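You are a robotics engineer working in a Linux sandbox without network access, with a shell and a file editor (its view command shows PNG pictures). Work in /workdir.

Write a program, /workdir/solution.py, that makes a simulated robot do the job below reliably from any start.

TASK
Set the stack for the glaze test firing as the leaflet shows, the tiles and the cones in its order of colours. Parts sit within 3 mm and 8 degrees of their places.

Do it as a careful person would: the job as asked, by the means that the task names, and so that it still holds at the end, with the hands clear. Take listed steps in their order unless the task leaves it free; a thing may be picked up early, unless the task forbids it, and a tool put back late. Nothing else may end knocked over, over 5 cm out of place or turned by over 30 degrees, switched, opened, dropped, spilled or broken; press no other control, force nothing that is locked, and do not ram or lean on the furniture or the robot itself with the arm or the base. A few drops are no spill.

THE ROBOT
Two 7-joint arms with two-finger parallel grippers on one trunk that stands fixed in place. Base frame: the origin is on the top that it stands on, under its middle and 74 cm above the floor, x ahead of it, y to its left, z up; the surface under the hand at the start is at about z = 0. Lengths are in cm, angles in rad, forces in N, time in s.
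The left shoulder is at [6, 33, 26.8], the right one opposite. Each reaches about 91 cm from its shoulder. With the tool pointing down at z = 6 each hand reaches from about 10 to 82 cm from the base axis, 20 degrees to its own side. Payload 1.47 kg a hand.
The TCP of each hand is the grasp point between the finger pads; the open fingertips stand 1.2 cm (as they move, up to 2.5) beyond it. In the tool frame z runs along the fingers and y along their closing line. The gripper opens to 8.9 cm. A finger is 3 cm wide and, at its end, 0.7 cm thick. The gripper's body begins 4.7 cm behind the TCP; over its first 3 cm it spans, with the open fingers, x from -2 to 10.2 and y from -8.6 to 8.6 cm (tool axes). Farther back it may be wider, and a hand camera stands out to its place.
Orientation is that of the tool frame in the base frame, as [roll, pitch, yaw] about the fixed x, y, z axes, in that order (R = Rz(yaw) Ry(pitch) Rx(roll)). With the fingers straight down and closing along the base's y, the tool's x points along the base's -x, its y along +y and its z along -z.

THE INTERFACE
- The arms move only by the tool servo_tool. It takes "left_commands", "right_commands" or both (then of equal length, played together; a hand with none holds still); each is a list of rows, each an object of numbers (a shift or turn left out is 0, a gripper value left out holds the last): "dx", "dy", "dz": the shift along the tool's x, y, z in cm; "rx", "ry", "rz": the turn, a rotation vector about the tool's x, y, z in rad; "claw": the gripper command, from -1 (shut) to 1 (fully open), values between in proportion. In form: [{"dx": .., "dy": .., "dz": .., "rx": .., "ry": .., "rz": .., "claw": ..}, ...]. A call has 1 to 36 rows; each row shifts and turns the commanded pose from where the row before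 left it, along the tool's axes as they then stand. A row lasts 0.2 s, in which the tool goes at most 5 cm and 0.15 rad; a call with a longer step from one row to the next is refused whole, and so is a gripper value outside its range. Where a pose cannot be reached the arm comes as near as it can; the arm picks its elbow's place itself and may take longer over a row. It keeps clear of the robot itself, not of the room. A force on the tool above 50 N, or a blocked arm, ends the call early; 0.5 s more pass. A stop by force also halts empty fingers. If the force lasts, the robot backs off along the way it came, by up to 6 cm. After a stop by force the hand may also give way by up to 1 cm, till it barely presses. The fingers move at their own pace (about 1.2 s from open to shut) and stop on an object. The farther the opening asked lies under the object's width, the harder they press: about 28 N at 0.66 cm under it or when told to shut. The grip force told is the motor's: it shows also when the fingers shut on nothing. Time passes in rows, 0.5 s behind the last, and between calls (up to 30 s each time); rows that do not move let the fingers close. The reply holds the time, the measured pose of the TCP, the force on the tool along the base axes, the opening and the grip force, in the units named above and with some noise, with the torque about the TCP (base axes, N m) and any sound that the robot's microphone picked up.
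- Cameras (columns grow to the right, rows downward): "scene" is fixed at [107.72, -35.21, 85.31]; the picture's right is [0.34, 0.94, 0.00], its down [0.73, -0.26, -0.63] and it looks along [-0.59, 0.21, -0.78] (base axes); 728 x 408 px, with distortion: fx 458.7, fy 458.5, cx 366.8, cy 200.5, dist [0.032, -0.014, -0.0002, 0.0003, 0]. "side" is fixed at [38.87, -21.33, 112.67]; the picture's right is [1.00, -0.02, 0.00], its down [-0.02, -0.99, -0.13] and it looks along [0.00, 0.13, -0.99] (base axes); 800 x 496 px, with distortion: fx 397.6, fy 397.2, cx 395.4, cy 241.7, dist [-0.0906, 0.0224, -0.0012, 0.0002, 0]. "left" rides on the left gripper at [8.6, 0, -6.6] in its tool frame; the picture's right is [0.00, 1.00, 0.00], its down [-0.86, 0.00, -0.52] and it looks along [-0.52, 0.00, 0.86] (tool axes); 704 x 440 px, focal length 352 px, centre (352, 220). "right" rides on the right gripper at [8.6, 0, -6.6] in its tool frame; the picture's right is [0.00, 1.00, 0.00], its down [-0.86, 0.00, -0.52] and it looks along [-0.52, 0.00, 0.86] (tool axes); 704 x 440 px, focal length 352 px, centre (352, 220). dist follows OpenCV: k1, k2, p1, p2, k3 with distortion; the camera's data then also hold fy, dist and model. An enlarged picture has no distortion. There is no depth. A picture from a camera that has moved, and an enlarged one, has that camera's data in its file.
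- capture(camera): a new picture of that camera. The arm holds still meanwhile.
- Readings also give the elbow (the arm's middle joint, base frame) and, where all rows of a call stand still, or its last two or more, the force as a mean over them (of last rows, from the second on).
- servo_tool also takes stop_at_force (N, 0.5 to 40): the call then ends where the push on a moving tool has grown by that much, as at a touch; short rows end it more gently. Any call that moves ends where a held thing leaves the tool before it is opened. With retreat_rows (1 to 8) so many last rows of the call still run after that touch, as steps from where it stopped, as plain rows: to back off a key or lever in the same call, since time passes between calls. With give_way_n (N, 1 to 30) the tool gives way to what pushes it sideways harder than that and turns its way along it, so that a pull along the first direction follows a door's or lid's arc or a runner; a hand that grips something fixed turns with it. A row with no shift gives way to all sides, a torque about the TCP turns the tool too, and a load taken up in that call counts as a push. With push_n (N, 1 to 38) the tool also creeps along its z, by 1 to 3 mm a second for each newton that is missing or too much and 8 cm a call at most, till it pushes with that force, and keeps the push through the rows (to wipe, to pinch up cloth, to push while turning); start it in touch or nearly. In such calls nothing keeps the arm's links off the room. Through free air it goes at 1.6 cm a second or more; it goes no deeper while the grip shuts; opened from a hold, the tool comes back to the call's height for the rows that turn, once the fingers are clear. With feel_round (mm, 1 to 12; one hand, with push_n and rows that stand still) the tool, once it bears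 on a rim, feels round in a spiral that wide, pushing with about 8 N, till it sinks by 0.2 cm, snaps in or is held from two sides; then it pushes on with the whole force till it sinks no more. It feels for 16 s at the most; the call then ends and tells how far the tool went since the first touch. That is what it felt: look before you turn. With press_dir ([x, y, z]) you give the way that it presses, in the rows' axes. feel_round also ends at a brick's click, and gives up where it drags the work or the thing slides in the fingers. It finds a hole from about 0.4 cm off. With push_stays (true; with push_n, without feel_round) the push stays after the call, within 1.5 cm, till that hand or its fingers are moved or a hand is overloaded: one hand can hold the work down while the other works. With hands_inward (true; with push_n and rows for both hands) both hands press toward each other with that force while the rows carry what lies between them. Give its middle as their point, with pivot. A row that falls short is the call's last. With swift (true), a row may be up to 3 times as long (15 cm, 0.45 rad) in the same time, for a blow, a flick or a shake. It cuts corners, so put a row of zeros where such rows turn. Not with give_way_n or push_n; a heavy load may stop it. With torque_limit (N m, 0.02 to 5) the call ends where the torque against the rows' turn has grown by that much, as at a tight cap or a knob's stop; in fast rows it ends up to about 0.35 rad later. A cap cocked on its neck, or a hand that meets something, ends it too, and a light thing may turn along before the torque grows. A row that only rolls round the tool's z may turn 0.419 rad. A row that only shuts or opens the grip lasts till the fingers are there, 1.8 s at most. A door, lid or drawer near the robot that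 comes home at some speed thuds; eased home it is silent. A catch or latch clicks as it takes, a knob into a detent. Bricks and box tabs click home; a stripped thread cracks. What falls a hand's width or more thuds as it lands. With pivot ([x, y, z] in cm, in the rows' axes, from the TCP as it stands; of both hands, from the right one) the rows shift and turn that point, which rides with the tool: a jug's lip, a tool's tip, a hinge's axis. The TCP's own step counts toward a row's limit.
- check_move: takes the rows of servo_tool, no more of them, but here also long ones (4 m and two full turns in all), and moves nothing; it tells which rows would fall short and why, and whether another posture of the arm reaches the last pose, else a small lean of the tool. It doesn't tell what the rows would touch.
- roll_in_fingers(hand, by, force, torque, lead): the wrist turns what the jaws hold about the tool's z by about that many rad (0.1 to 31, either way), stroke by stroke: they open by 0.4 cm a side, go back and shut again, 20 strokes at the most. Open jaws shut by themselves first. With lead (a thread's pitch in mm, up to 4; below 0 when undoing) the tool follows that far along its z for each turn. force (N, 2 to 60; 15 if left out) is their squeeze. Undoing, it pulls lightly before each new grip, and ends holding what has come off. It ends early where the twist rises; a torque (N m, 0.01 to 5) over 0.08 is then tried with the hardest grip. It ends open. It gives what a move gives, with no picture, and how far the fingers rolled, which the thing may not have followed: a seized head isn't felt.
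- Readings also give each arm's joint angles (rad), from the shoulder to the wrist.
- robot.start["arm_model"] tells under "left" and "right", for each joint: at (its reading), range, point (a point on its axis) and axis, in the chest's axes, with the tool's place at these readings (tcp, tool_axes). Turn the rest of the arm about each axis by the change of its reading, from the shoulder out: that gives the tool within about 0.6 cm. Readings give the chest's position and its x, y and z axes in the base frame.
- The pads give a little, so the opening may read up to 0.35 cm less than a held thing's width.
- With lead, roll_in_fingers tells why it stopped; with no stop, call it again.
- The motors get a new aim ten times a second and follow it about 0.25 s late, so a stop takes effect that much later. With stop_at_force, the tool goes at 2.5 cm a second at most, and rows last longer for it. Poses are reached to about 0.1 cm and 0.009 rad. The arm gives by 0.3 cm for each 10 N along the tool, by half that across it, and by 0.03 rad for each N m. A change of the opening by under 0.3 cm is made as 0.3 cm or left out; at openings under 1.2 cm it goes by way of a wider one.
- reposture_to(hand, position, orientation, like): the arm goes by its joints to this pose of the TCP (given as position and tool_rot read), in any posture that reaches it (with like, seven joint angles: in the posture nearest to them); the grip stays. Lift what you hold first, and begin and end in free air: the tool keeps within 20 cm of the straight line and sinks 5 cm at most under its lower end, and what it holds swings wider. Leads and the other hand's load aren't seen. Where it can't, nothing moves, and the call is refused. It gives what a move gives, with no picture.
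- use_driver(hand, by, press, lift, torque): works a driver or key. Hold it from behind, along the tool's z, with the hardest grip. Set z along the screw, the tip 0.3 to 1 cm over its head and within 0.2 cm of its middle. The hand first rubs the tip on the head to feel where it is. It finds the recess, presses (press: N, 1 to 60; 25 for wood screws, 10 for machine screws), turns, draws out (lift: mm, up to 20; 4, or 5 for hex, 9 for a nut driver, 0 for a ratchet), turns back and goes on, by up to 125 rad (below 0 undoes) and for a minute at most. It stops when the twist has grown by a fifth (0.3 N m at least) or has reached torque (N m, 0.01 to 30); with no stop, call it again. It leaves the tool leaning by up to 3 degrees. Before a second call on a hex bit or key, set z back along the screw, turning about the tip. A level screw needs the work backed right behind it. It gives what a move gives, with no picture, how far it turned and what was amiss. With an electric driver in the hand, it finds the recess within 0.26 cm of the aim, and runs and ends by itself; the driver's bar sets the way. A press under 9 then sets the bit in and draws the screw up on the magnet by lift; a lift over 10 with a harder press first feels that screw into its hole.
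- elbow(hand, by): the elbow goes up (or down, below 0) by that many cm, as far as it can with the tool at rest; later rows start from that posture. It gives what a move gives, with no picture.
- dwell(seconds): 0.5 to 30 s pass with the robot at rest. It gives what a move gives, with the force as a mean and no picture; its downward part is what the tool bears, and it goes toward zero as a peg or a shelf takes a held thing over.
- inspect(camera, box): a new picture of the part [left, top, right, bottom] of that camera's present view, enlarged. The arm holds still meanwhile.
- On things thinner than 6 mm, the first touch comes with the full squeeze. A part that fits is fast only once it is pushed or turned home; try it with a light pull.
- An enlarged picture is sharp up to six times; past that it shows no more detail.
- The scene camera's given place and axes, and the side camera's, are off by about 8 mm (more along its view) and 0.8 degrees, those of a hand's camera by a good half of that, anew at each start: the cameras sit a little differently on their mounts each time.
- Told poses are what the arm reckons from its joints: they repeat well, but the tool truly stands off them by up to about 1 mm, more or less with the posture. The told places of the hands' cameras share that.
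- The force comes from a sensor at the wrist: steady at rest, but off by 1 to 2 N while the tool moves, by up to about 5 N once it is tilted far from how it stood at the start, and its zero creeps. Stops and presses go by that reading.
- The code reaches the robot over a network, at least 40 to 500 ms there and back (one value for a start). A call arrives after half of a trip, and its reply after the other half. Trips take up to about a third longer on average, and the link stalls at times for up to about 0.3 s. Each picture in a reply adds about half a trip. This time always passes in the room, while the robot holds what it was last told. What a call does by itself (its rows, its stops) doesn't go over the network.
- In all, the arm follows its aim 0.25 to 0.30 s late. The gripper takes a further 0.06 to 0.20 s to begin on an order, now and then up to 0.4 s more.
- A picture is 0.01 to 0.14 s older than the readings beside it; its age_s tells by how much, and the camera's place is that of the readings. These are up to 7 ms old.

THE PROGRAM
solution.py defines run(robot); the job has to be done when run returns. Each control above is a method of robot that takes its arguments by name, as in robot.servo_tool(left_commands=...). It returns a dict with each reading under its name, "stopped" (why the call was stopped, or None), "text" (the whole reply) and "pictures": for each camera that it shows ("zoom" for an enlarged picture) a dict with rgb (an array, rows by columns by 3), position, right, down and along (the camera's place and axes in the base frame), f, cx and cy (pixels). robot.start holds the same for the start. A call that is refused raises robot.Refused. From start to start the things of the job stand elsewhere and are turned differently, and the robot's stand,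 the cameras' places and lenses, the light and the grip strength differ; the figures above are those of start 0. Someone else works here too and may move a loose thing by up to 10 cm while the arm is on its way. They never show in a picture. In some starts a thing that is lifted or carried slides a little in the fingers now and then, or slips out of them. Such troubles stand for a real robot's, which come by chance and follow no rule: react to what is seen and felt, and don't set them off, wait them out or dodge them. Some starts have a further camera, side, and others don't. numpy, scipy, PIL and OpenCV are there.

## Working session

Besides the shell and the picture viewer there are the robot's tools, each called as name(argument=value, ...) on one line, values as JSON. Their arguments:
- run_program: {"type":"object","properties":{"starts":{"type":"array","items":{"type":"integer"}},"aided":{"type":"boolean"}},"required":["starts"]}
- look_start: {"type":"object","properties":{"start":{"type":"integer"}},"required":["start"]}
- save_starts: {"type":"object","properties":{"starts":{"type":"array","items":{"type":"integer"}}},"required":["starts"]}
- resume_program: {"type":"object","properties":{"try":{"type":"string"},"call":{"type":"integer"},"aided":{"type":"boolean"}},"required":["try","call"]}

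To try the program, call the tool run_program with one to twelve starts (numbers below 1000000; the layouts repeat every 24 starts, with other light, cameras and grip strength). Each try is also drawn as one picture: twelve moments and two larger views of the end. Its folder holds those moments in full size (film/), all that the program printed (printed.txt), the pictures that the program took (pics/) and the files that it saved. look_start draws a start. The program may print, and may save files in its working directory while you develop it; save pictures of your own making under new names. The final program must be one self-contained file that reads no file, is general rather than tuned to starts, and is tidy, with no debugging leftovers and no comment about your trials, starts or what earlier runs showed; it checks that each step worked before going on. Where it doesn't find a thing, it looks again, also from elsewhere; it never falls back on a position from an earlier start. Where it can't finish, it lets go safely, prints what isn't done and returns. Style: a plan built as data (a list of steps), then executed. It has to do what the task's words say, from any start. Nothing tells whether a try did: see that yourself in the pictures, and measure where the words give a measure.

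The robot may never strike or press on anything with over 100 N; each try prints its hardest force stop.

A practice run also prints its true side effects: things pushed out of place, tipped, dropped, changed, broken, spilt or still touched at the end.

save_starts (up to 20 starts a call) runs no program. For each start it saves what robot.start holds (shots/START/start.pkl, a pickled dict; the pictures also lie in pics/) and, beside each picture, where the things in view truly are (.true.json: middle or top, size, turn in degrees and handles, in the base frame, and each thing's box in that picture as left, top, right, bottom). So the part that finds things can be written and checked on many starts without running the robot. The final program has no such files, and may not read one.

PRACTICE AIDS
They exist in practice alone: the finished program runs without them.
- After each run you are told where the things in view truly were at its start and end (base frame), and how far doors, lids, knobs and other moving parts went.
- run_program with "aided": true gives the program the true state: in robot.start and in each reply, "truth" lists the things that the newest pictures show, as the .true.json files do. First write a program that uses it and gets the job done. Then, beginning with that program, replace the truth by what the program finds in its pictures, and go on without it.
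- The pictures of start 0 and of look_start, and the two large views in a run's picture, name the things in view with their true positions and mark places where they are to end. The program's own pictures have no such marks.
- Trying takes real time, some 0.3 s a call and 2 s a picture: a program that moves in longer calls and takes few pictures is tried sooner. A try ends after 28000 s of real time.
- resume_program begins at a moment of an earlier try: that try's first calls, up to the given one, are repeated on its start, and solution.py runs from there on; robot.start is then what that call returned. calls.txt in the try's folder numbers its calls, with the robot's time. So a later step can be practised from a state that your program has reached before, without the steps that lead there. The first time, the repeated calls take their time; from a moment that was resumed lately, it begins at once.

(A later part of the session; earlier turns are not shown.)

```bash
cd /workdir && ls runs | tail -20 && cat tmp/lg.sh && wc -l src/*.py
```

```text
010_start17
010_start18
010_start19
010_start20
010_start21
010_start23
010_start9
011_start0
011_start1
012_start0
012_start1
012_start4
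013_start4
014_start1
015_start0
015_start1
015_start2
015_start3
015_start4
015_start5
# usage: lg RUN [from-pattern]
lg(){ sed -n "/${2:-STEP}/,\$p" runs/$1/log.txt | grep -v '^  \|^$' | sed 's/ c[0-9]*\]/]/; s/  */ /g' | cut -c1-${3:-200}; }
    29 src/00_head.py
   119 src/10_geometry.py
   169 src/20_arm.py
   123 src/30_parts.py
   154 src/40_view.py
   242 src/45_fit.py
   199 src/50_space.py
   140 src/55_grips.py
    90 src/60_rig.py
    58 src/65_table.py
   316 src/70_bench.py
   178 src/75_planner.py
   211 src/80_handler.py
   100 src/99_run.py
  2128 total
```

```bash
cd /workdir && cat src/00_head.py src/10_geometry.py src/20_arm.py src/30_parts.py
```

```text
"""Sets the stack for the glaze test firing, as the leaflet shows it.

The hand cameras survey the table and are calibrated on the marked shelf. Each part is
then found again from close by, gripped, measured in the fingers, set down under a force
guard and checked in a last picture. Lengths are in cm, angles in rad; a pose is a 4 x 4
matrix in the base frame.
"""
import copy
import functools
import itertools
from collections import namedtuple

import cv2
import numpy as np
from scipy.ndimage import gaussian_filter1d
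from scipy.spatial import ConvexHull, cKDTree
from scipy.spatial.transform import Rotation

HANDS = ("left", "right")


def other_hand(hand):
    return HANDS[hand == "left"]


class Trouble(Exception):
    """A step did not go as planned."""


# ---------------------------------------------------------------------------- geometry

def spin(axis, angle):
    """Rotation matrices about the x (0), y (1) or z (2) axis, for an array of angles."""
    angle = np.asarray(angle, float)
    i, j = (axis + 1) % 3, (axis + 2) % 3
    matrix = np.zeros(angle.shape + (3, 3))
    matrix[..., axis, axis] = 1
    matrix[..., i, i] = matrix[..., j, j] = np.cos(angle)
    matrix[..., j, i] = np.sin(angle)
    matrix[..., i, j] = -matrix[..., j, i]
    return matrix


def frame(rotation=np.eye(3), position=(0, 0, 0)):
    """Poses from rotations and positions."""
    rotation, position = np.asarray(rotation, float), np.asarray(position, float)
    pose = np.zeros(np.broadcast_shapes(rotation.shape[:-2], position.shape[:-1]) + (4, 4))
    pose[..., :3, :3], pose[..., :3, 3], pose[..., 3, 3] = rotation, position, 1
    return pose


def at(x=0.0, y=0.0, z=0.0, yaw=0.0):
    """An upright pose."""
    return frame(spin(2, yaw), (x, y, z))


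def twist(six):
    """The pose for a shift and a rotation vector."""
    return frame(cv2.Rodrigues(np.array(six[3:], float))[0], six[:3])


def inverse(pose):
    return np.linalg.inv(pose)


def apply(pose, points):
    """Points (n, 3) carried by poses (..., 4, 4), as (..., n, 3)."""
    return points @ np.swapaxes(pose[..., :3, :3], -1, -2) + pose[..., None, :3, 3]


def rotation_vector(rotation):
    vectors = Rotation.from_matrix(rotation.reshape(-1, 3, 3)).as_rotvec()
    return vectors.reshape(rotation.shape[:-1])


def yaw_of(pose):
    return np.arctan2(pose[1, 0], pose[0, 0])


def wrap(angle, period=2 * np.pi):
    return (angle + period / 2) % period - period / 2


def length(vectors):
    return np.linalg.norm(vectors, axis=-1)


def gap(a, b):
    """The distance and the angle between poses."""
    trace = np.sum(a[..., :3, :3] * b[..., :3, :3], axis=(-1, -2))
    return length(a[..., :3, 3] - b[..., :3, 3]), np.arccos(np.clip((trace - 1) / 2, -1, 1))


def between(a, b, share):
    """The pose that share of the way from a to b."""
    turn = rotation_vector(np.swapaxes(a[..., :3, :3], -1, -2) @ b[..., :3, :3])
    part = Rotation.from_rotvec(turn.reshape(-1, 3) * share).as_matrix()
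    return frame(a[..., :3, :3] @ part.reshape(turn.shape + (3,)),
                 a[..., :3, 3] + share * (b[..., :3, 3] - a[..., :3, 3]))


def pointing(yaw, tilt=0.0, roll=0.0):
    """Tool axes, fingers down, the hand camera facing yaw; tilt swings the fingers that way."""
    return spin(2, yaw) @ spin(1, -np.asarray(tilt)) @ spin(0, roll) @ np.diag([-1.0, 1, -1])


def ring(radius, z, x=0.0, y=0.0, corners=32, start=0.0):
    angles = start + np.arange(corners) * 2 * np.pi / corners
    return np.c_[x + radius * np.cos(angles), y + radius * np.sin(angles), np.full(corners, z)]


def cylinder(radius, bottom, top, **shape):
    return np.vstack([ring(radius, bottom, **shape), ring(radius, top, **shape)])


def box(xs, ys, zs):
    return np.array(list(itertools.product(xs, ys, zs)), float)


def slab(size_x, size_y, zs, x=0.0):
    return box((x - size_x / 2, x + size_x / 2), (-size_y / 2, size_y / 2), zs)


class Solid:
    """A convex solid, kept as its corners and the planes of its faces."""

    def __init__(self, corners, planes=None):
        if planes is None:
            planes = np.unique(ConvexHull(corners).equations.round(5), axis=0)
        self.corners, self.planes = corners, planes
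        self.low, self.high = corners.min(0), corners.max(0)

    def moved(self, pose):
        return Solid(apply(pose, self.corners), self.planes @ inverse(pose))

    def distance(self, points):
        """How far the points lie outside (never too much), negative inside."""
        return (self.planes[:, :3] @ points.T + self.planes[:, 3:]).max(0)

    def hides(self, eye, points, grown=0.0):
        """Whether the line from the eye to each point passes through the solid."""
        near = (self.planes[:, :3] @ eye + self.planes[:, 3] - grown)[:, None]
        slope = self.planes[:, :3] @ (points - eye).T
        slope[np.abs(slope) < 1e-9] = 1e-9
        cross = -near / slope
        return np.where(slope < 0, cross, 0).max(0) < np.where(slope > 0, cross, 1).min(0).clip(max=1)


# --------------------------------------------------------------------------- the robot

FULL_OPENING = 8.9
# Spheres that cover the right arm, as (link, from, to, radius, count) in the axes of each
# link. The left arm is its mirror image.
ARM_SPHERES = [
    (2, (0, 7, 0), (0, 7, 11), 6.0, 3), (2, (0, 0, 12), (0, 0, 22), 5.3, 3),
    (3, (2.5, 1, 26), (5.25, 2, 29.3), 5.9, 2),
    (4, (0, -6, 0), (-7.75, -6, 7.5), 5.7, 3), (4, (-7.75, 0, 8), (-7.75, 0, 21), 5.0, 4),
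    (5, (0, -4, -10), (0, -6, 0), 4.7, 3),
    (6, (0, 1, 0), (0, 1, 0), 5.0, 1), (6, (-7.6, 0, -2), (-7.6, 0, 8), 4.7, 3),
    (7, (0, 0, -12.5), (0, 0, -7), 5.5, 2), (7, (-6, 0, -10.5), (-9.2, 0, -8.3), 2.4, 2),
    (7, (0, -4.5, -4.5), (0, 4.5, -4.5), 3.2, 2), (7, (0, -1.5, 0), (0, 1.5, 0), 3.0, 2),
]
HAND_CAMERA = frame(spin(1, -0.543) @ spin(2, np.pi / 2), (8.6, 0, -6.6))


def fingertip_reach(width):
    """How far the fingertips stand beyond the TCP at an opening."""
    return np.sqrt(5.5 ** 2 - (width / 2 - 0.9) ** 2) - 3.0


@functools.cache
def finger_solids(width):
    """Pad, finger and knuckle on either side, in tool axes."""
    tip, inner = fingertip_reach(width), width / 2
    elbow_y, elbow_z = inner + 5.25 - 0.1 * width, -3.4 - 0.4 * width
    shapes = [
        np.vstack([box((-1.6, 1.6), (inner, inner + 0.7), (tip,)),
                   box((-1.6, 1.6), (inner, inner + 1.3), (tip - 1.0, tip - 4.1))]),
        box((-1.6, 1.6), (inner + 0.5, inner + 2.0), (tip - 3.8, -4.8)),
        np.vstack([box((-0.7, 0.7), (inner + 1.5,), (tip - 4.0,)),
                   box((-0.7, 0.7), (elbow_y,), (elbow_z + 0.3, elbow_z - 0.5)),
                   box((-0.7, 0.7), (4.5,), (-5.0, elbow_z - 2.0))]),
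    ]
    return [Solid(shape * (1, side, 1)) for shape in shapes for side in (1, -1)]


HAND_SOLIDS = [Solid(corners) for corners in (
    np.vstack([slab(4.8, 9.8, (-4.8,)), slab(5.8, 10.4, (-9,)), slab(7.5, 8.8, (-15.6,))]),
    box((-5.8, -3.0), (-1.8, 1.8), (-8.2, -12.0)),
    np.vstack([box((7.5, 10.9), (-1.3, 1.3), (-6.6, -10.0)), box((3.0,), (-0.5, 0.5), (-12.8,))]),
    box((-1, 1), (-5.6, 5.6), (-15.6, -17.6)),
)]


def skin(solids, spacing):
    """Points about that far apart along all lines between the corners of the solids."""
    points = []
    for solid in solids:
        lines = [np.linspace(a, b, int(length(b - a) / spacing) + 2)
                 for a, b in itertools.combinations(solid.corners, 2)]
        inner = np.vstack(lines)
        inner = inner[solid.distance(inner) > -0.05]
        inner = np.vstack([solid.corners, inner])
        first = np.unique(np.floor(inner / spacing), axis=0, return_index=True)[1]
        points.append(inner[np.union1d(first, np.arange(len(solid.corners)))])
    return np.vstack(points)


@functools.cache
def hand_skin(width):
    """Points that cover the gripper, and the room that each should have beyond a finger's."""
    fingers = finger_solids(width)
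    parts = skin(fingers[:2], 1.0), skin(fingers[2:], 1.5), skin(HAND_SOLIDS, 2.4)
    return np.vstack(parts), np.repeat([0, 0.2, 0.4], [len(part) for part in parts])


class Arm:
    """Kinematics of one arm. Its joints turn about z, y, z, y, z, y, z when it is upright."""

    def __init__(self, start, hand):
        model = start["arm_model"][hand]
        chest = np.array(start["chest axes"]).T
        points = np.array(model["point"]) @ chest.T + start["chest position"]
        axes = np.array(model["axis"]) @ chest.T
        tool = frame(chest @ np.array(model["tool_axes"]).T,
                     chest @ model["tcp"] + start["chest position"])
        for joint in range(6, -1, -1):
            back = Rotation.from_rotvec(-model["at"][joint] * axes[joint]).as_matrix()
            undo = frame(back, points[joint] - back @ points[joint])
            points[joint:], axes[joint:] = apply(undo, points[joint:]), axes[joint:] @ back.T
            tool = undo @ tool
        self.sign = np.sign(axes.sum(1))
        self.limits = np.sort(np.array(model["range"]) * self.sign[:, None], axis=1)
        self.shoulder = points[1]
        foot = dict(x=self.shoulder[0], y=self.shoulder[1], corners=12)
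        self.column = [Solid(cylinder(5.4, 0, 32.5, **foot)), Solid(cylinder(6.6, 0, 1.5, **foot)),
                       Solid(box((-10, 0), (-3, 3), (0, 5)) + self.shoulder * (1, 1, 0))]
        self.upper, self.fore, self.wrist = (
            (b - a) * (1, 0, 1) for a, b in
            ((points[1], points[3]), (points[3], points[5]), (points[5], tool[:3, 3])))
        self.tool_axes = tool[:3, :3].round()
        self.links = np.concatenate([[s[0]] * s[4] for s in ARM_SPHERES])
        self.centres = np.vstack([np.linspace(s[1], s[2], s[4]) for s in ARM_SPHERES])
        self.centres[:, 1] *= 1 if hand == "right" else -1
        self.radii = np.concatenate([[s[3]] * s[4] for s in ARM_SPHERES])

    def chain(self, q):
        """For postures (n, 7): the axes and origin of each link, and the tool's pose."""
        turns = [spin(2, q[:, 0])]
        for joint in range(1, 7):
            turns.append(turns[-1] @ spin(1 if joint % 2 else 2, q[:, joint]))
        shoulder = np.broadcast_to(self.shoulder, (len(q), 3))
        elbow = shoulder + turns[2] @ self.upper
        wrist = elbow + turns[3] @ self.fore
        tcp = wrist + turns[5] @ self.wrist
        origins = np.stack([shoulder, shoulder, shoulder, elbow, wrist, wrist, tcp], 1)
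        return np.stack(turns, 1), origins, frame(turns[6] @ self.tool_axes, tcp)

    def tool(self, q):
        return self.chain(np.atleast_2d(q))[2].reshape(np.shape(q)[:-1] + (4, 4))

    def spheres(self, q):
        """The centres of the covering spheres (n, m, 3), and the tool's pose."""
        turns, origins, tool = self.chain(q)
        link = self.links - 1
        return origins[:, link] + np.einsum("nmij,mj->nmi", turns[:, link], self.centres), tool

    def room_in_joints(self, q):
        return np.minimum(q - self.limits[:, 0], self.limits[:, 1] - q).min(-1)

    def postures(self, poses, samples=48):
        """Postures that reach the poses, for many angles of the last joint: (pose index, q)."""
        last = np.tile(np.linspace(*self.limits[6] * 0.97, samples), len(poses))
        index = np.repeat(np.arange(len(poses)), samples)
        sixth = poses[index, :3, :3] @ self.tool_axes.T @ spin(2, -last)
        reach = poses[index, :3, 3] - sixth @ self.wrist - self.shoulder
        upper, fore = length(self.upper), length(self.fore)
        bend = (length(reach) ** 2 - upper ** 2 - fore ** 2) / (2 * upper * fore)
        index, last, sixth, reach, bend = (
            a[np.abs(bend) < 1] for a in (index, last, sixth, reach, bend))
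        elbow = (np.arccos(bend) + np.arctan2(self.upper[0], self.upper[2])
                 - np.arctan2(self.fore[0], self.fore[2]))
        span = self.upper + spin(1, elbow) @ self.fore
        lean = np.arctan2(span[:, 0], span[:, 2])
        line = (spin(2, np.arctan2(reach[:, 1], reach[:, 0]))
                @ spin(1, np.arccos(reach[:, 2] / length(reach))))
        # The elbow swivels about that line until the forearm is square to the sixth axis.
        x, y, z = np.einsum("nji,nj->in", line, sixth[:, :, 1])
        ratio = -z / (np.tan(elbow - lean) * np.hypot(x, y) + 1e-12)
        found = []
        for side, flip in itertools.product((1, -1), repeat=2):
            swivel = np.arctan2(y, x) + side * np.arccos(ratio.clip(-1, 1))
            third = line @ spin(2, swivel) @ spin(1, -lean)
            rest = np.swapaxes(third @ spin(1, elbow), 1, 2) @ sixth
            q = np.c_[np.arctan2(flip * third[:, 1, 2], flip * third[:, 0, 2]),
                      flip * np.arccos(third[:, 2, 2].clip(-1, 1)),
                      np.arctan2(flip * third[:, 2, 1], -flip * third[:, 2, 0]), elbow,
                      np.arctan2(-rest[:, 0, 1], rest[:, 1, 1]),
                      np.arctan2(-rest[:, 2, 0], rest[:, 2, 2]), last]
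            good = (np.abs(ratio) < 1) & (self.room_in_joints(q) > 0.06)
            found.append((index[good], q[good]))
        return tuple(np.concatenate(column) for column in zip(*found))

    def follow(self, q, poses, rounds=3):
        """The postures after small steps to the poses with the least joint motion."""
        for _ in range(rounds):
            turns, origins, tool = self.chain(q)
            axes = np.stack([turns[:, j, :, 1 if j % 2 else 2] for j in range(7)], 1)
            jacobian = np.concatenate([np.cross(axes, tool[:, None, :3, 3] - origins), 20 * axes], 2)
            turn = np.cross(tool[:, :3, :3], poses[:, :3, :3], axis=1).sum(2) / 2
            error = np.concatenate([poses[:, :3, 3] - tool[:, :3, 3], 20 * turn], 1)
            normal = np.swapaxes(jacobian, 1, 2) @ jacobian + 0.3 * np.eye(6)
            step = (jacobian @ np.linalg.solve(normal, error[..., None]))[..., 0]
            q = q + step.clip(-0.4, 0.4)
        return q


# --------------------------------------------------------------------------- the things

# Points along the edges of convex patches: the edge's direction, its two faces, and the
# middle, number and colour of its patch.
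Edges = namedtuple("Edges", "points lines faces middles patches colours")


def edges_of(patches):
    rows = []
    for number, (colour, corners) in enumerate(patches):
        middle = corners.mean(0)
        if np.ptp(corners[:, 2]) == 0:
            corners = np.vstack([corners, middle - (0, 0, 0.002)])
        hull = ConvexHull(corners)
        spacing = max(0.25, np.ptp(corners, axis=0).max() / 40)
        for face, k in itertools.product(range(len(hull.simplices)), range(3)):
            faces = hull.equations[[face, hull.neighbors[face, k]]]
            if face < hull.neighbors[face, k] and faces[0, :3] @ faces[1, :3] < 0.9995:
                a, b = corners[np.delete(hull.simplices[face], k)]
                count = max(1, round(length(b - a) / spacing))
                rows += [(a + (b - a) * (n + 0.5) / count, (b - a) / length(b - a), faces, middle,
                          number, colour or "") for n in range(count)]
    return Edges(*map(np.array, zip(*rows)))


# Where the jaws take a thing: a point between the pads, its width there along y, and how
# much worse this is than the best place.
Hold = namedtuple("Hold", "point width cost", defaults=[0])


class Kind:
    """The shape of a thing, with its origin in the middle of its foot.

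    pieces and marks are (colour, corners), and bulk is what takes up room if the pieces do
    not. turns counts the turns about z that leave it the same (0: it is round); stands is its
    pose before the job.
    """

    def __init__(self, name, pieces, marks=(), turns=2, holds=(), stands=at(), count=1, bulk=()):
        self.name, self.turns, self.holds = name, turns, holds
        self.stands, self.count = stands, count
        self.solids = [Solid(corners) for corners in bulk or [corners for _, corners in pieces]]
        self.edges = edges_of([*pieces, *marks])
        self.corners = np.vstack([corners for _, corners in pieces])
        self.height = self.corners[:, 2].max()
        self.middle = np.array([0, 0, self.height / 2])
        self.radius = length(self.corners - self.middle).max()
        self.patches = [(colour, corners) for colour, corners in (*pieces, *marks) if colour]


class Thing:
    """A thing of some kind at a pose."""

    def __init__(self, kind, pose):
        self.kind, self.pose = kind, pose

    @property
    def middle(self):
        return self.pose[:3, :3] @ self.kind.middle + self.pose[:3, 3]

    @property
    def solids(self):
        return [solid.moved(self.pose) for solid in self.kind.solids]


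def solids_of(things):
    return [solid for thing in things for solid in thing.solids]


def triangle(side, z, x=0.0, y=0.0):
    return ring(side / np.sqrt(3), z, x, y, corners=3, start=np.pi / 2)


BAR = (0.0, -0.2)
DOTS = [(0.0, 6.2), (-8.3, -6.2), (8.3, -6.2)]
SLOTS = [(-4.9, 0.0), (0.0, 0.0), (4.9, 0.0)]
SOCKETS = [(-3.2, -0.27), (0.0, -0.27), (3.2, -0.27)]

BOTTOM_SHELF = Kind(
    "bottom shelf", [(None, slab(22, 18, (0, 1.6)))],
    [("white", slab(22, 18, (1.6,))), ("tan", slab(15.4, 3.8, (1.6,)) + (*BAR, 0))]
    + [("tan", ring(1.8, 1.6, x, y)) for x, y in DOTS], turns=1)
TOP_SHELF = Kind(
    "top shelf", [(None, slab(20.5, 16, (0, 0.9)))], [("white", slab(20.5, 16, (0.9,)))],
    stands=at(z=2.8))
SETTER = Kind(
    "setter", [("cream", slab(15, 3.4, (0, 2)))],
    [(None, slab(3.7, 0.9, (2.0,), x)) for x, _ in SLOTS],
    holds=[Hold((x, 0, 1.45), 3.4, abs(x)) for x in (0, -2.5, 2.5, -5, 5)])
TILES = {colour: Kind(
    f"{colour} tile", [(colour, slab(3.55, 0.77, (2.15, 5.95))), (None, slab(3.55, 0.77, (0, 2.15)))],
    holds=[Hold((0, 0, 3.9), 0.8)], stands=at(z=0.6)) for colour in ("red", "green", "blue")}
PROP = Kind(
    "prop", [("cream", cylinder(1.5, 0, 5)), (None, cylinder(0.72, 5, 5.85))], turns=0,
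    holds=[Hold((0, 0, 3.5), 3.0)], count=3)
EXTENSION = Kind(
    "extension", [("tan", cylinder(1.5, 0, 2.8))], [(None, ring(0.78, 2.8))], turns=0,
    holds=[Hold((0, 0, 1.6), 3.0), Hold((0, 0, 2.2), 3.0, 4)], count=3)
PLAQUE = Kind(
    "plaque", [("orange", slab(10.5, 3.6, (0, 1.6)))],
    [(None, triangle(2.04, 1.6, x, y)) for x, y in SOCKETS], turns=1,
    holds=[Hold((x, 0, 1.35), 3.6, abs(x)) for x in (0, -2, 2, -4, 4)])
CONES = {colour: Kind(
    f"{colour} cone", [(colour, np.vstack([triangle(1.8, 0), triangle(1.8, 2.5), triangle(0.7, 6)]))],
    turns=3, holds=[Hold((0, 0.26, 2.55), 1.56), Hold((0, 0.2, 3.7), 1.35, 25)]) for colour in ("yellow", "pink", "grey")}
CUP = Kind(
    "cup", [("teal", np.vstack([ring(2.49, 0), ring(2.72, 5.4)]))], [(None, ring(2.28, 5.4))], turns=0,
    holds=[Hold((0, 0, 3.2), 5.4)])
# How deep a part sinks into or onto the one that takes it.
SINKS = {EXTENSION: 0.85, **dict.fromkeys(TILES.values(), 1.4), **dict.fromkeys(CONES.values(), 1.1)}
RACK = Kind("tile rack", [("brown", slab(18, 4.5, (0, 1.9)))])
CONE_STAND = Kind("cone stand", [("brown", slab(13, 3.8, (0, 2.3)))])
SHELF_REST = Kind("shelf rest", [("brown", slab(9.4, 10.2, (0, 2.8)))])
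SHEET = np.array([(x, y, z) for x in (-21.05, 21.05) for y, z in ((0, 0.45), (15.05, 26.55))])
LEAFLET = Kind(
    "leaflet", [("white", np.vstack([SHEET, SHEET.mean(0) + (0, 0.01, 0)]))], turns=1,
    bulk=[np.vstack([SHEET, box((-21, 21), (0, 20), (0,))])])
# The sheet's axes from its top left corner, and where on it the tiles and cones are drawn.
SHEET_AXES = frame(spin(0, -2.094), SHEET[1])
DRAWN_TILES = [(24.4, 6.0), (26.0, 6.35), (27.6, 6.65)]
DRAWN_CONES = [(16.4, 23.3), (17.4, 23.45), (18.45, 23.6)]
```

```bash
cd /workdir && cat src/40_view.py src/45_fit.py
```

```text
# ------------------------------------------------------------------------------ pictures

# Each material's spread in hue, and its tones from light to shade as redness, yellowness
# and log brightness, all taken against the table's.
COLOURS = {
    "table": (0.009, [(0.02, 0.008, 0.2), (-0.012, -0.006, -0.05), (0.003, 0.02, -0.8)]),
    "white": (0.008, [(0.02, -0.025, 0.7), (0.028, -0.012, 0.25)]),
    "cream": (0.009, [(0.033, 0.018, 0.6), (0.042, 0.038, 0.15), (0.06, 0.09, -0.3)]),
    "tan": (0.012, [(0.08, 0.08, 0.45), (0.09, 0.11, 0.05), (0.125, 0.18, -0.5)]),
    "brown": (0.016, [(0.11, 0.05, -0.1), (0.12, 0.09, -0.5), (0.17, 0.13, -1.1)]),
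    "orange": (0.018, [(0.19, 0.155, 0.3), (0.22, 0.19, 0), (0.3, 0.27, -0.7)]),
    "red": (0.025, [(0.33, 0.15, -0.1), (0.36, 0.18, -0.5), (0.47, 0.25, -0.9)]),
    "green": (0.025, [(-0.16, 0.02, 0), (-0.2, 0.04, -0.6)]),
    "blue": (0.03, [(-0.07, -0.29, 0.1), (-0.1, -0.31, -0.5)]),
    "yellow": (0.025, [(0.06, 0.24, 0.2), (0.1, 0.32, -0.4)]),
    "pink": (0.02, [(0.16, -0.01, 0.3), (0.21, 0.06, -0.2), (0.29, 0.1, -0.6)]),
    "grey": (0.01, [(0.008, -0.055, -0.2), (0.015, -0.02, -0.7), (0.028, 0.01, -0.95)]),
    "teal": (0.02, [(-0.11, -0.12, 0), (-0.14, -0.12, -0.6)]),
    "black": (0.02, [(0.02, -0.03, -1.3), (0.03, 0.02, -2)]),
}
TONE_LOW, TONE_STEP, TONE_BINS = np.array([(-0.28, -0.38, -2), (0.005, 0.005, 0.15), (160, 150, 21)])


def tones(rgb):
    """Redness, yellowness and log brightness of pixels."""
    red, green, blue = np.moveaxis(rgb + 4, -1, 0)
    total = red + green + blue
    return np.stack([(red - green) / total, (red + green - 2 * blue) / (2 * total),
                     np.log(total / 3)], -1)


def colour_chances():
    """For each material, the chance that a pixel in each bin of tones shows it."""
    grid = (np.indices(TONE_BINS.astype(int)).reshape(3, -1).T + 0.5) * TONE_STEP + TONE_LOW
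    weights = {}
    for colour, (spread, line) in COLOURS.items():
        scale = np.array([spread, spread, 0.2])
        nearest = np.inf
        for a, b in itertools.pairwise(line / scale):
            offset = grid / scale - a
            share = (offset @ (b - a) / length(b - a) ** 2).clip(0, 1)
            nearest = np.minimum(nearest, length(offset - share[:, None] * (b - a)))
        weights[colour] = (1 + nearest ** 2 / 8) ** -6
    total = sum(weights.values()) + 3e-4
    return {colour: (weight / total).astype(np.float32) for colour, weight in weights.items()}


CHANCES = colour_chances()


class Screens:
    """Solids and spheres that may stand in a line of sight."""

    def __init__(self, solids=(), centres=np.zeros((0, 3)), radii=np.zeros(0)):
        self.solids, self.centres, self.radii = list(solids), centres, radii
        self.low, self.high = np.reshape([(s.low, s.high) for s in solids], (-1, 2, 3)).swapaxes(0, 1)

    def hide(self, eye, points, grown=0.1):
        rays, centres = points - eye, self.centres - eye
        far = length(rays)[:, None]
        along = (rays @ centres.T / far).clip(0, far)
        hidden = (length(centres) ** 2 - along ** 2 < self.radii ** 2).any(1)
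        near = ((self.low < np.maximum(points.max(0), eye) + 0.2)
                & (self.high > np.minimum(points.min(0), eye) - 0.2))
        for index in np.flatnonzero(near.all(1)):
            hidden |= self.solids[index].hides(eye, points, grown)
        return hidden


class Camera:
    """What stays the same in a camera's pictures: its seat on its mount and its colour cast."""

    def __init__(self):
        self.pose, self.table = np.eye(4), None

    def balance(self, views):
        """Takes the table's colour from the space ahead of the robot."""
        ahead = box(np.arange(0, 70), np.arange(-40, 40), (0,))
        rgb = np.vstack([pick(view.rgb, view.project(ahead[view.sees(ahead)])[0]) for view in views])
        rgb = rgb[(rgb.min(1) > 25) & (rgb[:, 2] < 1.05 * rgb[:, 1])]
        if len(rgb) > 100:
            tone = tones(rgb) / (0.022, 0.022, 0.6)
            greenness = 0.3 * tone[:, 1] - tone[:, 0]
            near = np.abs(greenness - np.percentile(greenness, 88)) < 0.3
            for _ in range(4):
                near = length(tone - np.median(tone[near], axis=0)) < 1
            self.table = np.median(rgb[near], axis=0)


def pick(image, pixels):
    """The image's values at pixels (..., 2), interpolated."""
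    flat = pixels.reshape(-1, 2).astype(np.float32)
    rows = np.resize(flat, (len(flat) // 1000 + 1, 1000, 2))
    values = cv2.remap(image, rows, None, cv2.INTER_LINEAR, borderMode=cv2.BORDER_REPLICATE)
    values = values.reshape((-1,) + image.shape[2:])[:len(flat)]
    return values.reshape(pixels.shape[:-1] + image.shape[2:]).astype(np.float32)


class View:
    """A picture and the robot as it stood then. Its pose is the error of the arm's reckoning."""

    def __init__(self, picture, camera, screens):
        self.camera, self.screens, self.pose = camera, screens, np.eye(4)
        axes = np.c_[picture["right"], picture["down"], picture["along"]]
        self.told = frame(Rotation.from_matrix(axes).as_matrix(), picture["position"])
        self.focal = np.array([picture["f"], picture.get("fy", picture["f"])])
        self.centre = np.array([picture["cx"], picture["cy"]]) - 0.5
        self.rgb = picture["rgb"]
        if "dist" in picture:
            lens = np.r_[np.c_[np.diag(self.focal), self.centre], [(0, 0, 1)]]
            self.rgb = cv2.undistort(self.rgb, lens, np.array(picture["dist"]))

    @property
    def eye(self):
        return self.told @ self.camera.pose @ self.pose

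    def bins(self):
        """The bin of each pixel's tone."""
        rgb = cv2.GaussianBlur(self.rgb.astype(np.float32), (0, 0), 0.8)
        tone = tones(rgb * np.float32(self.camera.table.mean() / self.camera.table))
        usual = np.log(self.camera.table.mean())
        table = (length(tone[..., :2]) < 0.012) & (np.abs(tone[..., 2] - usual) < 0.7)
        tone[..., 2] -= np.median(tone[table, 2]) if table.mean() > 0.03 else usual
        index = ((tone - TONE_LOW) / TONE_STEP).clip(0, TONE_BINS - 1).astype(np.int32)
        return np.ravel_multi_index(np.moveaxis(index, -1, 0), TONE_BINS.astype(int)).astype(np.int32)

    def chance(self, colour, pixels):
        """The chance that the pixels show that material."""
        return pick(chance_map(self, colour), pixels)

    def project(self, points):
        """The pixels of points, and their depths."""
        local = apply(inverse(self.eye), points)
        return local[..., :2] / local[..., 2:].clip(0.1) * self.focal + self.centre, local[..., 2]

    def frames(self, points):
        pixels, depth = self.project(points)
        size = np.array(self.rgb.shape[1::-1])
        return (depth > 2) & (pixels > 4).all(-1) & (pixels < size - 5).all(-1)

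    def sees(self, points, *screens):
        seen = self.frames(points)
        for screen in (self.screens, *screens):
            if seen.any():
                seen[seen] = ~screen.hide(self.eye[:3, 3], points[seen])
        return seen


@functools.lru_cache(maxsize=32)
def chance_map(view, colour):
    return CHANCES[colour][view.bins]


# ------------------------------------------------------------ finding and measuring things

def edges_in_view(view, kind, pose, screens, outline_only=False):
    """The edge points of a thing that a view shows: their numbers, their places, their
    outward normals in the picture, and the share of the outline that they make up."""
    edges, eye = kind.edges, view.eye
    local = (inverse(pose) @ eye)[:3, 3]
    facing = (edges.faces[..., :3] @ local + edges.faces[..., 3] > 0).sum(1)
    if outline_only:
        index = np.flatnonzero((facing == 1) & (edges.colours != ""))
        index = index[::len(index) // 90 + 1]
    else:
        sharp = np.sum(edges.faces[:, 0, :3] * edges.faces[:, 1, :3], axis=1) < 0.6
        index = np.flatnonzero((facing == 1) | (facing == 2) & sharp)
    whole = len(index)
    for solid in kind.solids:
        index = index[~solid.hides(local, edges.points[index], -0.02)]
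    index = index[view.sees(apply(pose, edges.points[index]), screens)]
    across = np.cross(edges.points[index] - local, edges.lines[index])
    across *= np.sign(np.sum(across * (local - edges.middles[index]), axis=1))[:, None]
    normals = across @ pose[:3, :3].T @ eye[:3, :2]
    normals /= length(normals)[:, None] + 1e-9
    colours = np.where(facing[index] == 1, edges.colours[index], "")
    return index, apply(pose, edges.points[index]), normals, colours, len(index) / max(whole, 1)


def match(kind, pose, shifts, views, screens, slack):
    """How well the colours in the views agree with the pose after each shift; 1 at best."""
    total, weight = np.zeros(len(shifts)), 0.15
    for view in views:
        index, points, normals, colours, share = edges_in_view(view, kind, pose, screens, True)
        if len(index) < 6:
            continue
        inward = apply(pose, kind.edges.middles[index]) - points
        pixels, depth = view.project(points + shifts[:, None])
        outer = pixels + normals * np.maximum(2.5, slack * view.focal[0] / depth.clip(2))[..., None]
        depths = np.minimum(np.where(index % 2, 1.5, 4) * slack / length(inward), 0.5)
        inner = view.project(points + inward * depths[:, None] + shifts[:, None])[0]
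        agreement = np.zeros(depth.shape)
        for colour in set(colours):
            own = colours == colour
            agreement[:, own] = view.chance(colour, inner[:, own]) - view.chance(colour, outer[:, own])
        total += share * agreement.mean(1)
        weight += share
    return total / weight


def trace(view, pixels, normals, colours, reach):
    """How far along each normal the nearest strong edge lies (pixels), and how clear it is."""
    step = max(0.5, reach / 10)
    offsets = np.arange(-int(reach / step) - 5, int(reach / step) + 6) * step
    line = pixels[:, None] + offsets[:, None] * normals[:, None]
    aside = normals[:, None, ::-1] * (-1.3, 1.3)
    rgb = pick(view.rgb, np.stack([line - aside, line, line + aside])).mean(0)
    contrast = rgb @ np.array([(0.33, 0.34, 0.33), (1.2, -1.2, 0), (0, 1, -1)]).T
    slope = length(gaussian_filter1d(contrast, max(1.0, 0.9 / step), axis=1, order=1)) / step
    merit = np.sqrt(slope) * np.exp(-(offsets / reach) ** 2 / 2)
    for colour in set(colours) - {""}:
        own = colours == colour
        chance = view.chance(colour, line[own])
        merit[own] *= 0.4 + (np.roll(chance, 5, axis=1) - np.roll(chance, -5, axis=1)).clip(0)
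    peak = (slope > np.roll(slope, 1, axis=1)) & (slope >= np.roll(slope, -1, axis=1))
    merit *= peak & (np.abs(offsets) <= reach)
    best, rows = merit.argmax(1).clip(1, len(offsets) - 2), np.arange(len(pixels))
    before, top, after = (slope[rows, best + k] for k in (-1, 0, 1))
    finer = (after - before) / (2 * (2 * top - before - after).clip(1e-6))
    clear = ((top * max(1, step) - 1.2) / 3).clip(0, 1) * (merit[rows, best] > 0)
    return offsets[best] + step * finer.clip(-0.5, 0.5), clear


def freedom(spreads, about=np.eye(4)):
    """The twists by which a pose may be off, from six spreads along and about some axes."""
    axes, point = about[:3, :3], about[:3, 3]
    return np.block([[axes, np.cross(point, axes.T).T], [np.zeros((3, 3)), axes]]) * spreads


def on_table(thing, shift, turn, height=0.0):
    """The freedom of a thing that lies on something level."""
    spreads = (shift, shift, height, 0, 0, turn if thing.kind.turns or thing.pose[2, 2] < 0.9 else 0)
    return freedom(spreads, inverse(thing.pose) @ at(*thing.middle))


def fit(things, views, others, freedoms, reaches=(0.6, 0.3, 0.15)):
    """Moves the things, views and cameras in freedoms until the edges meet those seen.

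    Returns for each thing the share of its visible edge points that were met, and their count.
    """
    slots = {block: slice(6 * n, 6 * n + 6) for n, block in enumerate(freedoms)}
    state, support = np.zeros(6 * len(slots)), {}
    for reach in reaches:
        rows, misses, weights, scales, owners = [np.zeros((0, len(state)))], [[]], [[]], [[]], []
        for thing in things:
            screens = Screens(solids_of({*things, *others} - {thing}))
            for view in views:
                index, points, normals, colours, _ = edges_in_view(view, thing.kind, thing.pose, screens)
                if len(index) < 3:
                    continue
                pixels, depth = view.project(points)
                size = depth / view.focal[0]
                miss, clear = trace(view, pixels, normals, colours, max(2.5, reach / np.median(size)))
                local = apply(inverse(view.eye), points)
                pull = np.c_[normals, -np.sum(normals * local[:, :2], axis=1) / depth]
                own = pull @ view.eye[:3, :3].T @ thing.pose[:3, :3]
                by_view = -np.c_[pull, np.cross(local, pull)]
                row = np.zeros((len(index), len(state)))
                for block, slope in ((thing, np.c_[own, np.cross(thing.kind.edges.points[index], own)]),
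                                     (view, by_view), (view.camera, by_view)):
                    if block in slots:
                        row[:, slots[block]] = slope @ freedoms[block]
                rows.append(row)
                misses.append(miss * size)
                weights.append(clear * np.where((colours == "") & (reach > 0.35), 0.2, 1))
                scales.append(np.hypot(0.025, 0.6 * size))
                owners += [thing] * len(index)
        rows, misses, weights, scales = map(np.concatenate, (rows, misses, weights, scales))
        step = np.zeros(len(state))
        for blur in reach * np.array([1, 0.5, 0.25, 0.1, 0.1]):
            trust = weights / (1 + (misses - rows @ step) ** 2 / (scales ** 2 + blur ** 2)) ** 2
            weighted = rows.T * trust / (2 * scales) ** 2
            step = np.linalg.solve(weighted @ rows + np.eye(len(state)), weighted @ misses - state)
        state += step
        for block, slot in slots.items():
            block.pose = block.pose @ twist(freedoms[block] @ step[slot])
        met = weights * np.exp(-((misses - rows @ step) / scales) ** 2 / 4)
        for thing in things:
            own = np.array([owner is thing for owner in owners], bool)
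            support[thing] = Support(met[own].sum() / (own.sum() + 3), own.sum())
    return support


Support = namedtuple("Support", "share count")


def grid(step, count):
    """Level shifts on a square grid."""
    steps = np.arange(-count, count + 1) * step
    return box(steps, steps, (0,))


def search(kind, pose, views, others, spread, turns):
    """The best match for the pose, after level shifts up to spread and those turns about
    the upright through its middle, as (score, thing)."""
    screens = Screens(solids_of(others))
    thing = Thing(kind, pose)
    views = [view for view in views if view.frames(apply(pose, kind.corners)).any()]
    for step in spread / 5 / 3 ** np.arange(2 + (spread > 6)):
        shifts, pivot = grid(step, 5), at(*thing.middle)
        poses = [pivot @ at(yaw=turn) @ inverse(pivot) @ thing.pose for turn in turns]
        scores = np.array([match(kind, p, shifts, views, screens, 0.7 * step) for p in poses])
        turn, shift = np.unravel_index(scores.argmax(), scores.shape)
        thing.pose = at(*shifts[shift]) @ poses[turn]
        turns = np.arange(-2, 3) * (turns[1] - turns[0]) / 2.5 if len(turns) > 1 else [0]
    return scores.max(), thing


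def all_turns(kind, pose):
    """Turns about the upright that cover every look of a thing that lies like this."""
    count = kind.turns if pose[2, 2] > 0.9 else 1
    return np.arange(0, 2 * np.pi / count - 0.01, np.pi / 15) if count else [0.0]


def settle(thing, views, others):
    """Fits a thing's edges, also with the turns that its colours do not tell apart."""
    upright = thing.pose[2, 2] > 0.9
    turns = {PLAQUE: (0, np.pi)}.get(thing.kind, (0,))
    if thing.kind.turns == 3 and upright:
        turns = np.arange(4) * np.pi / 6
    results, others = [], [other for other in others if other is not thing]
    reaches = [reach for reach in (2, 1.2, 0.6, 0.3, 0.15, 0.15) if reach < max(1, thing.kind.radius / 10)]
    for turn in turns:
        trial = Thing(thing.kind, thing.pose @ at(yaw=turn))
        freedoms = {trial: on_table(trial, 2, 0.5, 0 if upright else 0.2)}
        results.append((fit([trial], views, others, freedoms, reaches)[trial], trial.pose))
    support, thing.pose = max(results, key=lambda result: result[0].share)
    return support


def chart(colour, views, area):
    """How much the views agree that each point of a grid has that colour."""
    votes, seen = np.zeros(area.shape[:2]), np.full(area.shape[:2], 0.3)
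    coarse = area[1::3, 1::3]
    for view in views:
        sees = np.uint8(view.sees(coarse.reshape(-1, 3)).reshape(coarse.shape[:2]))
        sees = cv2.resize(sees, area.shape[1::-1], interpolation=cv2.INTER_NEAREST)
        votes += sees * view.chance(colour, view.project(area)[0])
        seen += sees
    return votes / seen


def spots(kind, stand, turns, views, area):
    """The places in an area (a grid of points) where a thing's colours gather, best first."""
    steps = np.array([area[1, 0] - area[0, 0], area[0, 1] - area[0, 0]])[:, :2]
    half = int((length(apply(stand, kind.corners)[:, :2]).max() + 2.5) / length(steps[0]))
    cells = np.moveaxis(np.mgrid[-half:half + 1, -half:half + 1], 0, -1) @ steps
    fields, charts = np.zeros((len(turns), *area.shape[:2])), {}
    for colour, corners in kind.patches:
        corners = apply(stand, corners)
        key = colour, corners[:, 2].mean().round(1)
        if key not in charts:
            charts[key] = chart(colour, views, area + (0, 0, key[1]))
        for field, turn in zip(fields, turns):
            sides = ConvexHull(apply(at(yaw=turn), corners)[:, :2]).equations
            outside = (cells @ sides[:, :2].T + sides[:, 2]).max(-1)
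            inner, outer = outside < 0.2, (outside > 0.5) & (outside < 2.5)
            stencil = inner / inner.sum() - outer / outer.sum()
            field += cv2.filter2D(charts[key], -1, stencil, borderType=cv2.BORDER_CONSTANT)
    field = fields.max(0) / len(kind.patches)
    peaks = (field > 0.12) & (field == cv2.dilate(field, np.ones((7, 7))))
    return area[peaks][np.argsort(-field[peaks])]


def overlaps(thing, solids):
    """Whether the core of a thing lies in any of the solids."""
    core = apply(thing.pose, (thing.kind.corners + thing.kind.middle) / 2)
    return nearest(solids, np.vstack([core, thing.middle]), 1).min() < -0.1


def find(kind, stands, views, others, area, count=1, turns=None):
    """The best matches in the area for things of a kind that lie in one of these ways."""
    matches = []
    larger = solids_of(other for other in others if other.kind.radius >= kind.radius)
    for stand in stands:
        angles = turns or all_turns(kind, stand)
        places = spots(kind, stand, angles, views, area)
        off_the_robot = nearest(views[0].screens.solids, places + (0, 0, 0.5), 2) > 0.8
        poses = [at(*place) @ stand for place in places[off_the_robot]]
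        poses = [pose for pose in poses if not overlaps(Thing(kind, pose), larger)]
        matches += [search(kind, pose, views, others, max(1.5, 0.3 * kind.radius), angles)
                    for pose in poses[:count + 3]]
    found = []
    for score, thing in sorted(matches, key=lambda pair: -pair[0])[:count + 3]:
        if score > 0.25:
            support = settle(thing, views, others)
            if support.share > 0.3 and not overlaps(thing, solids_of(others)):
                found.append((score + support.share, thing))
    best = []
    note("   ", kind.name, [(*t.pose[:2, 3].round(), round(s, 2)) for s, t in found])  #D
    for score, thing in sorted(found, key=lambda pair: -pair[0]):
        if len(best) < count and not overlaps(thing, solids_of(best)):
            thing.score = score  #D
            best.append(thing)
    return best
```

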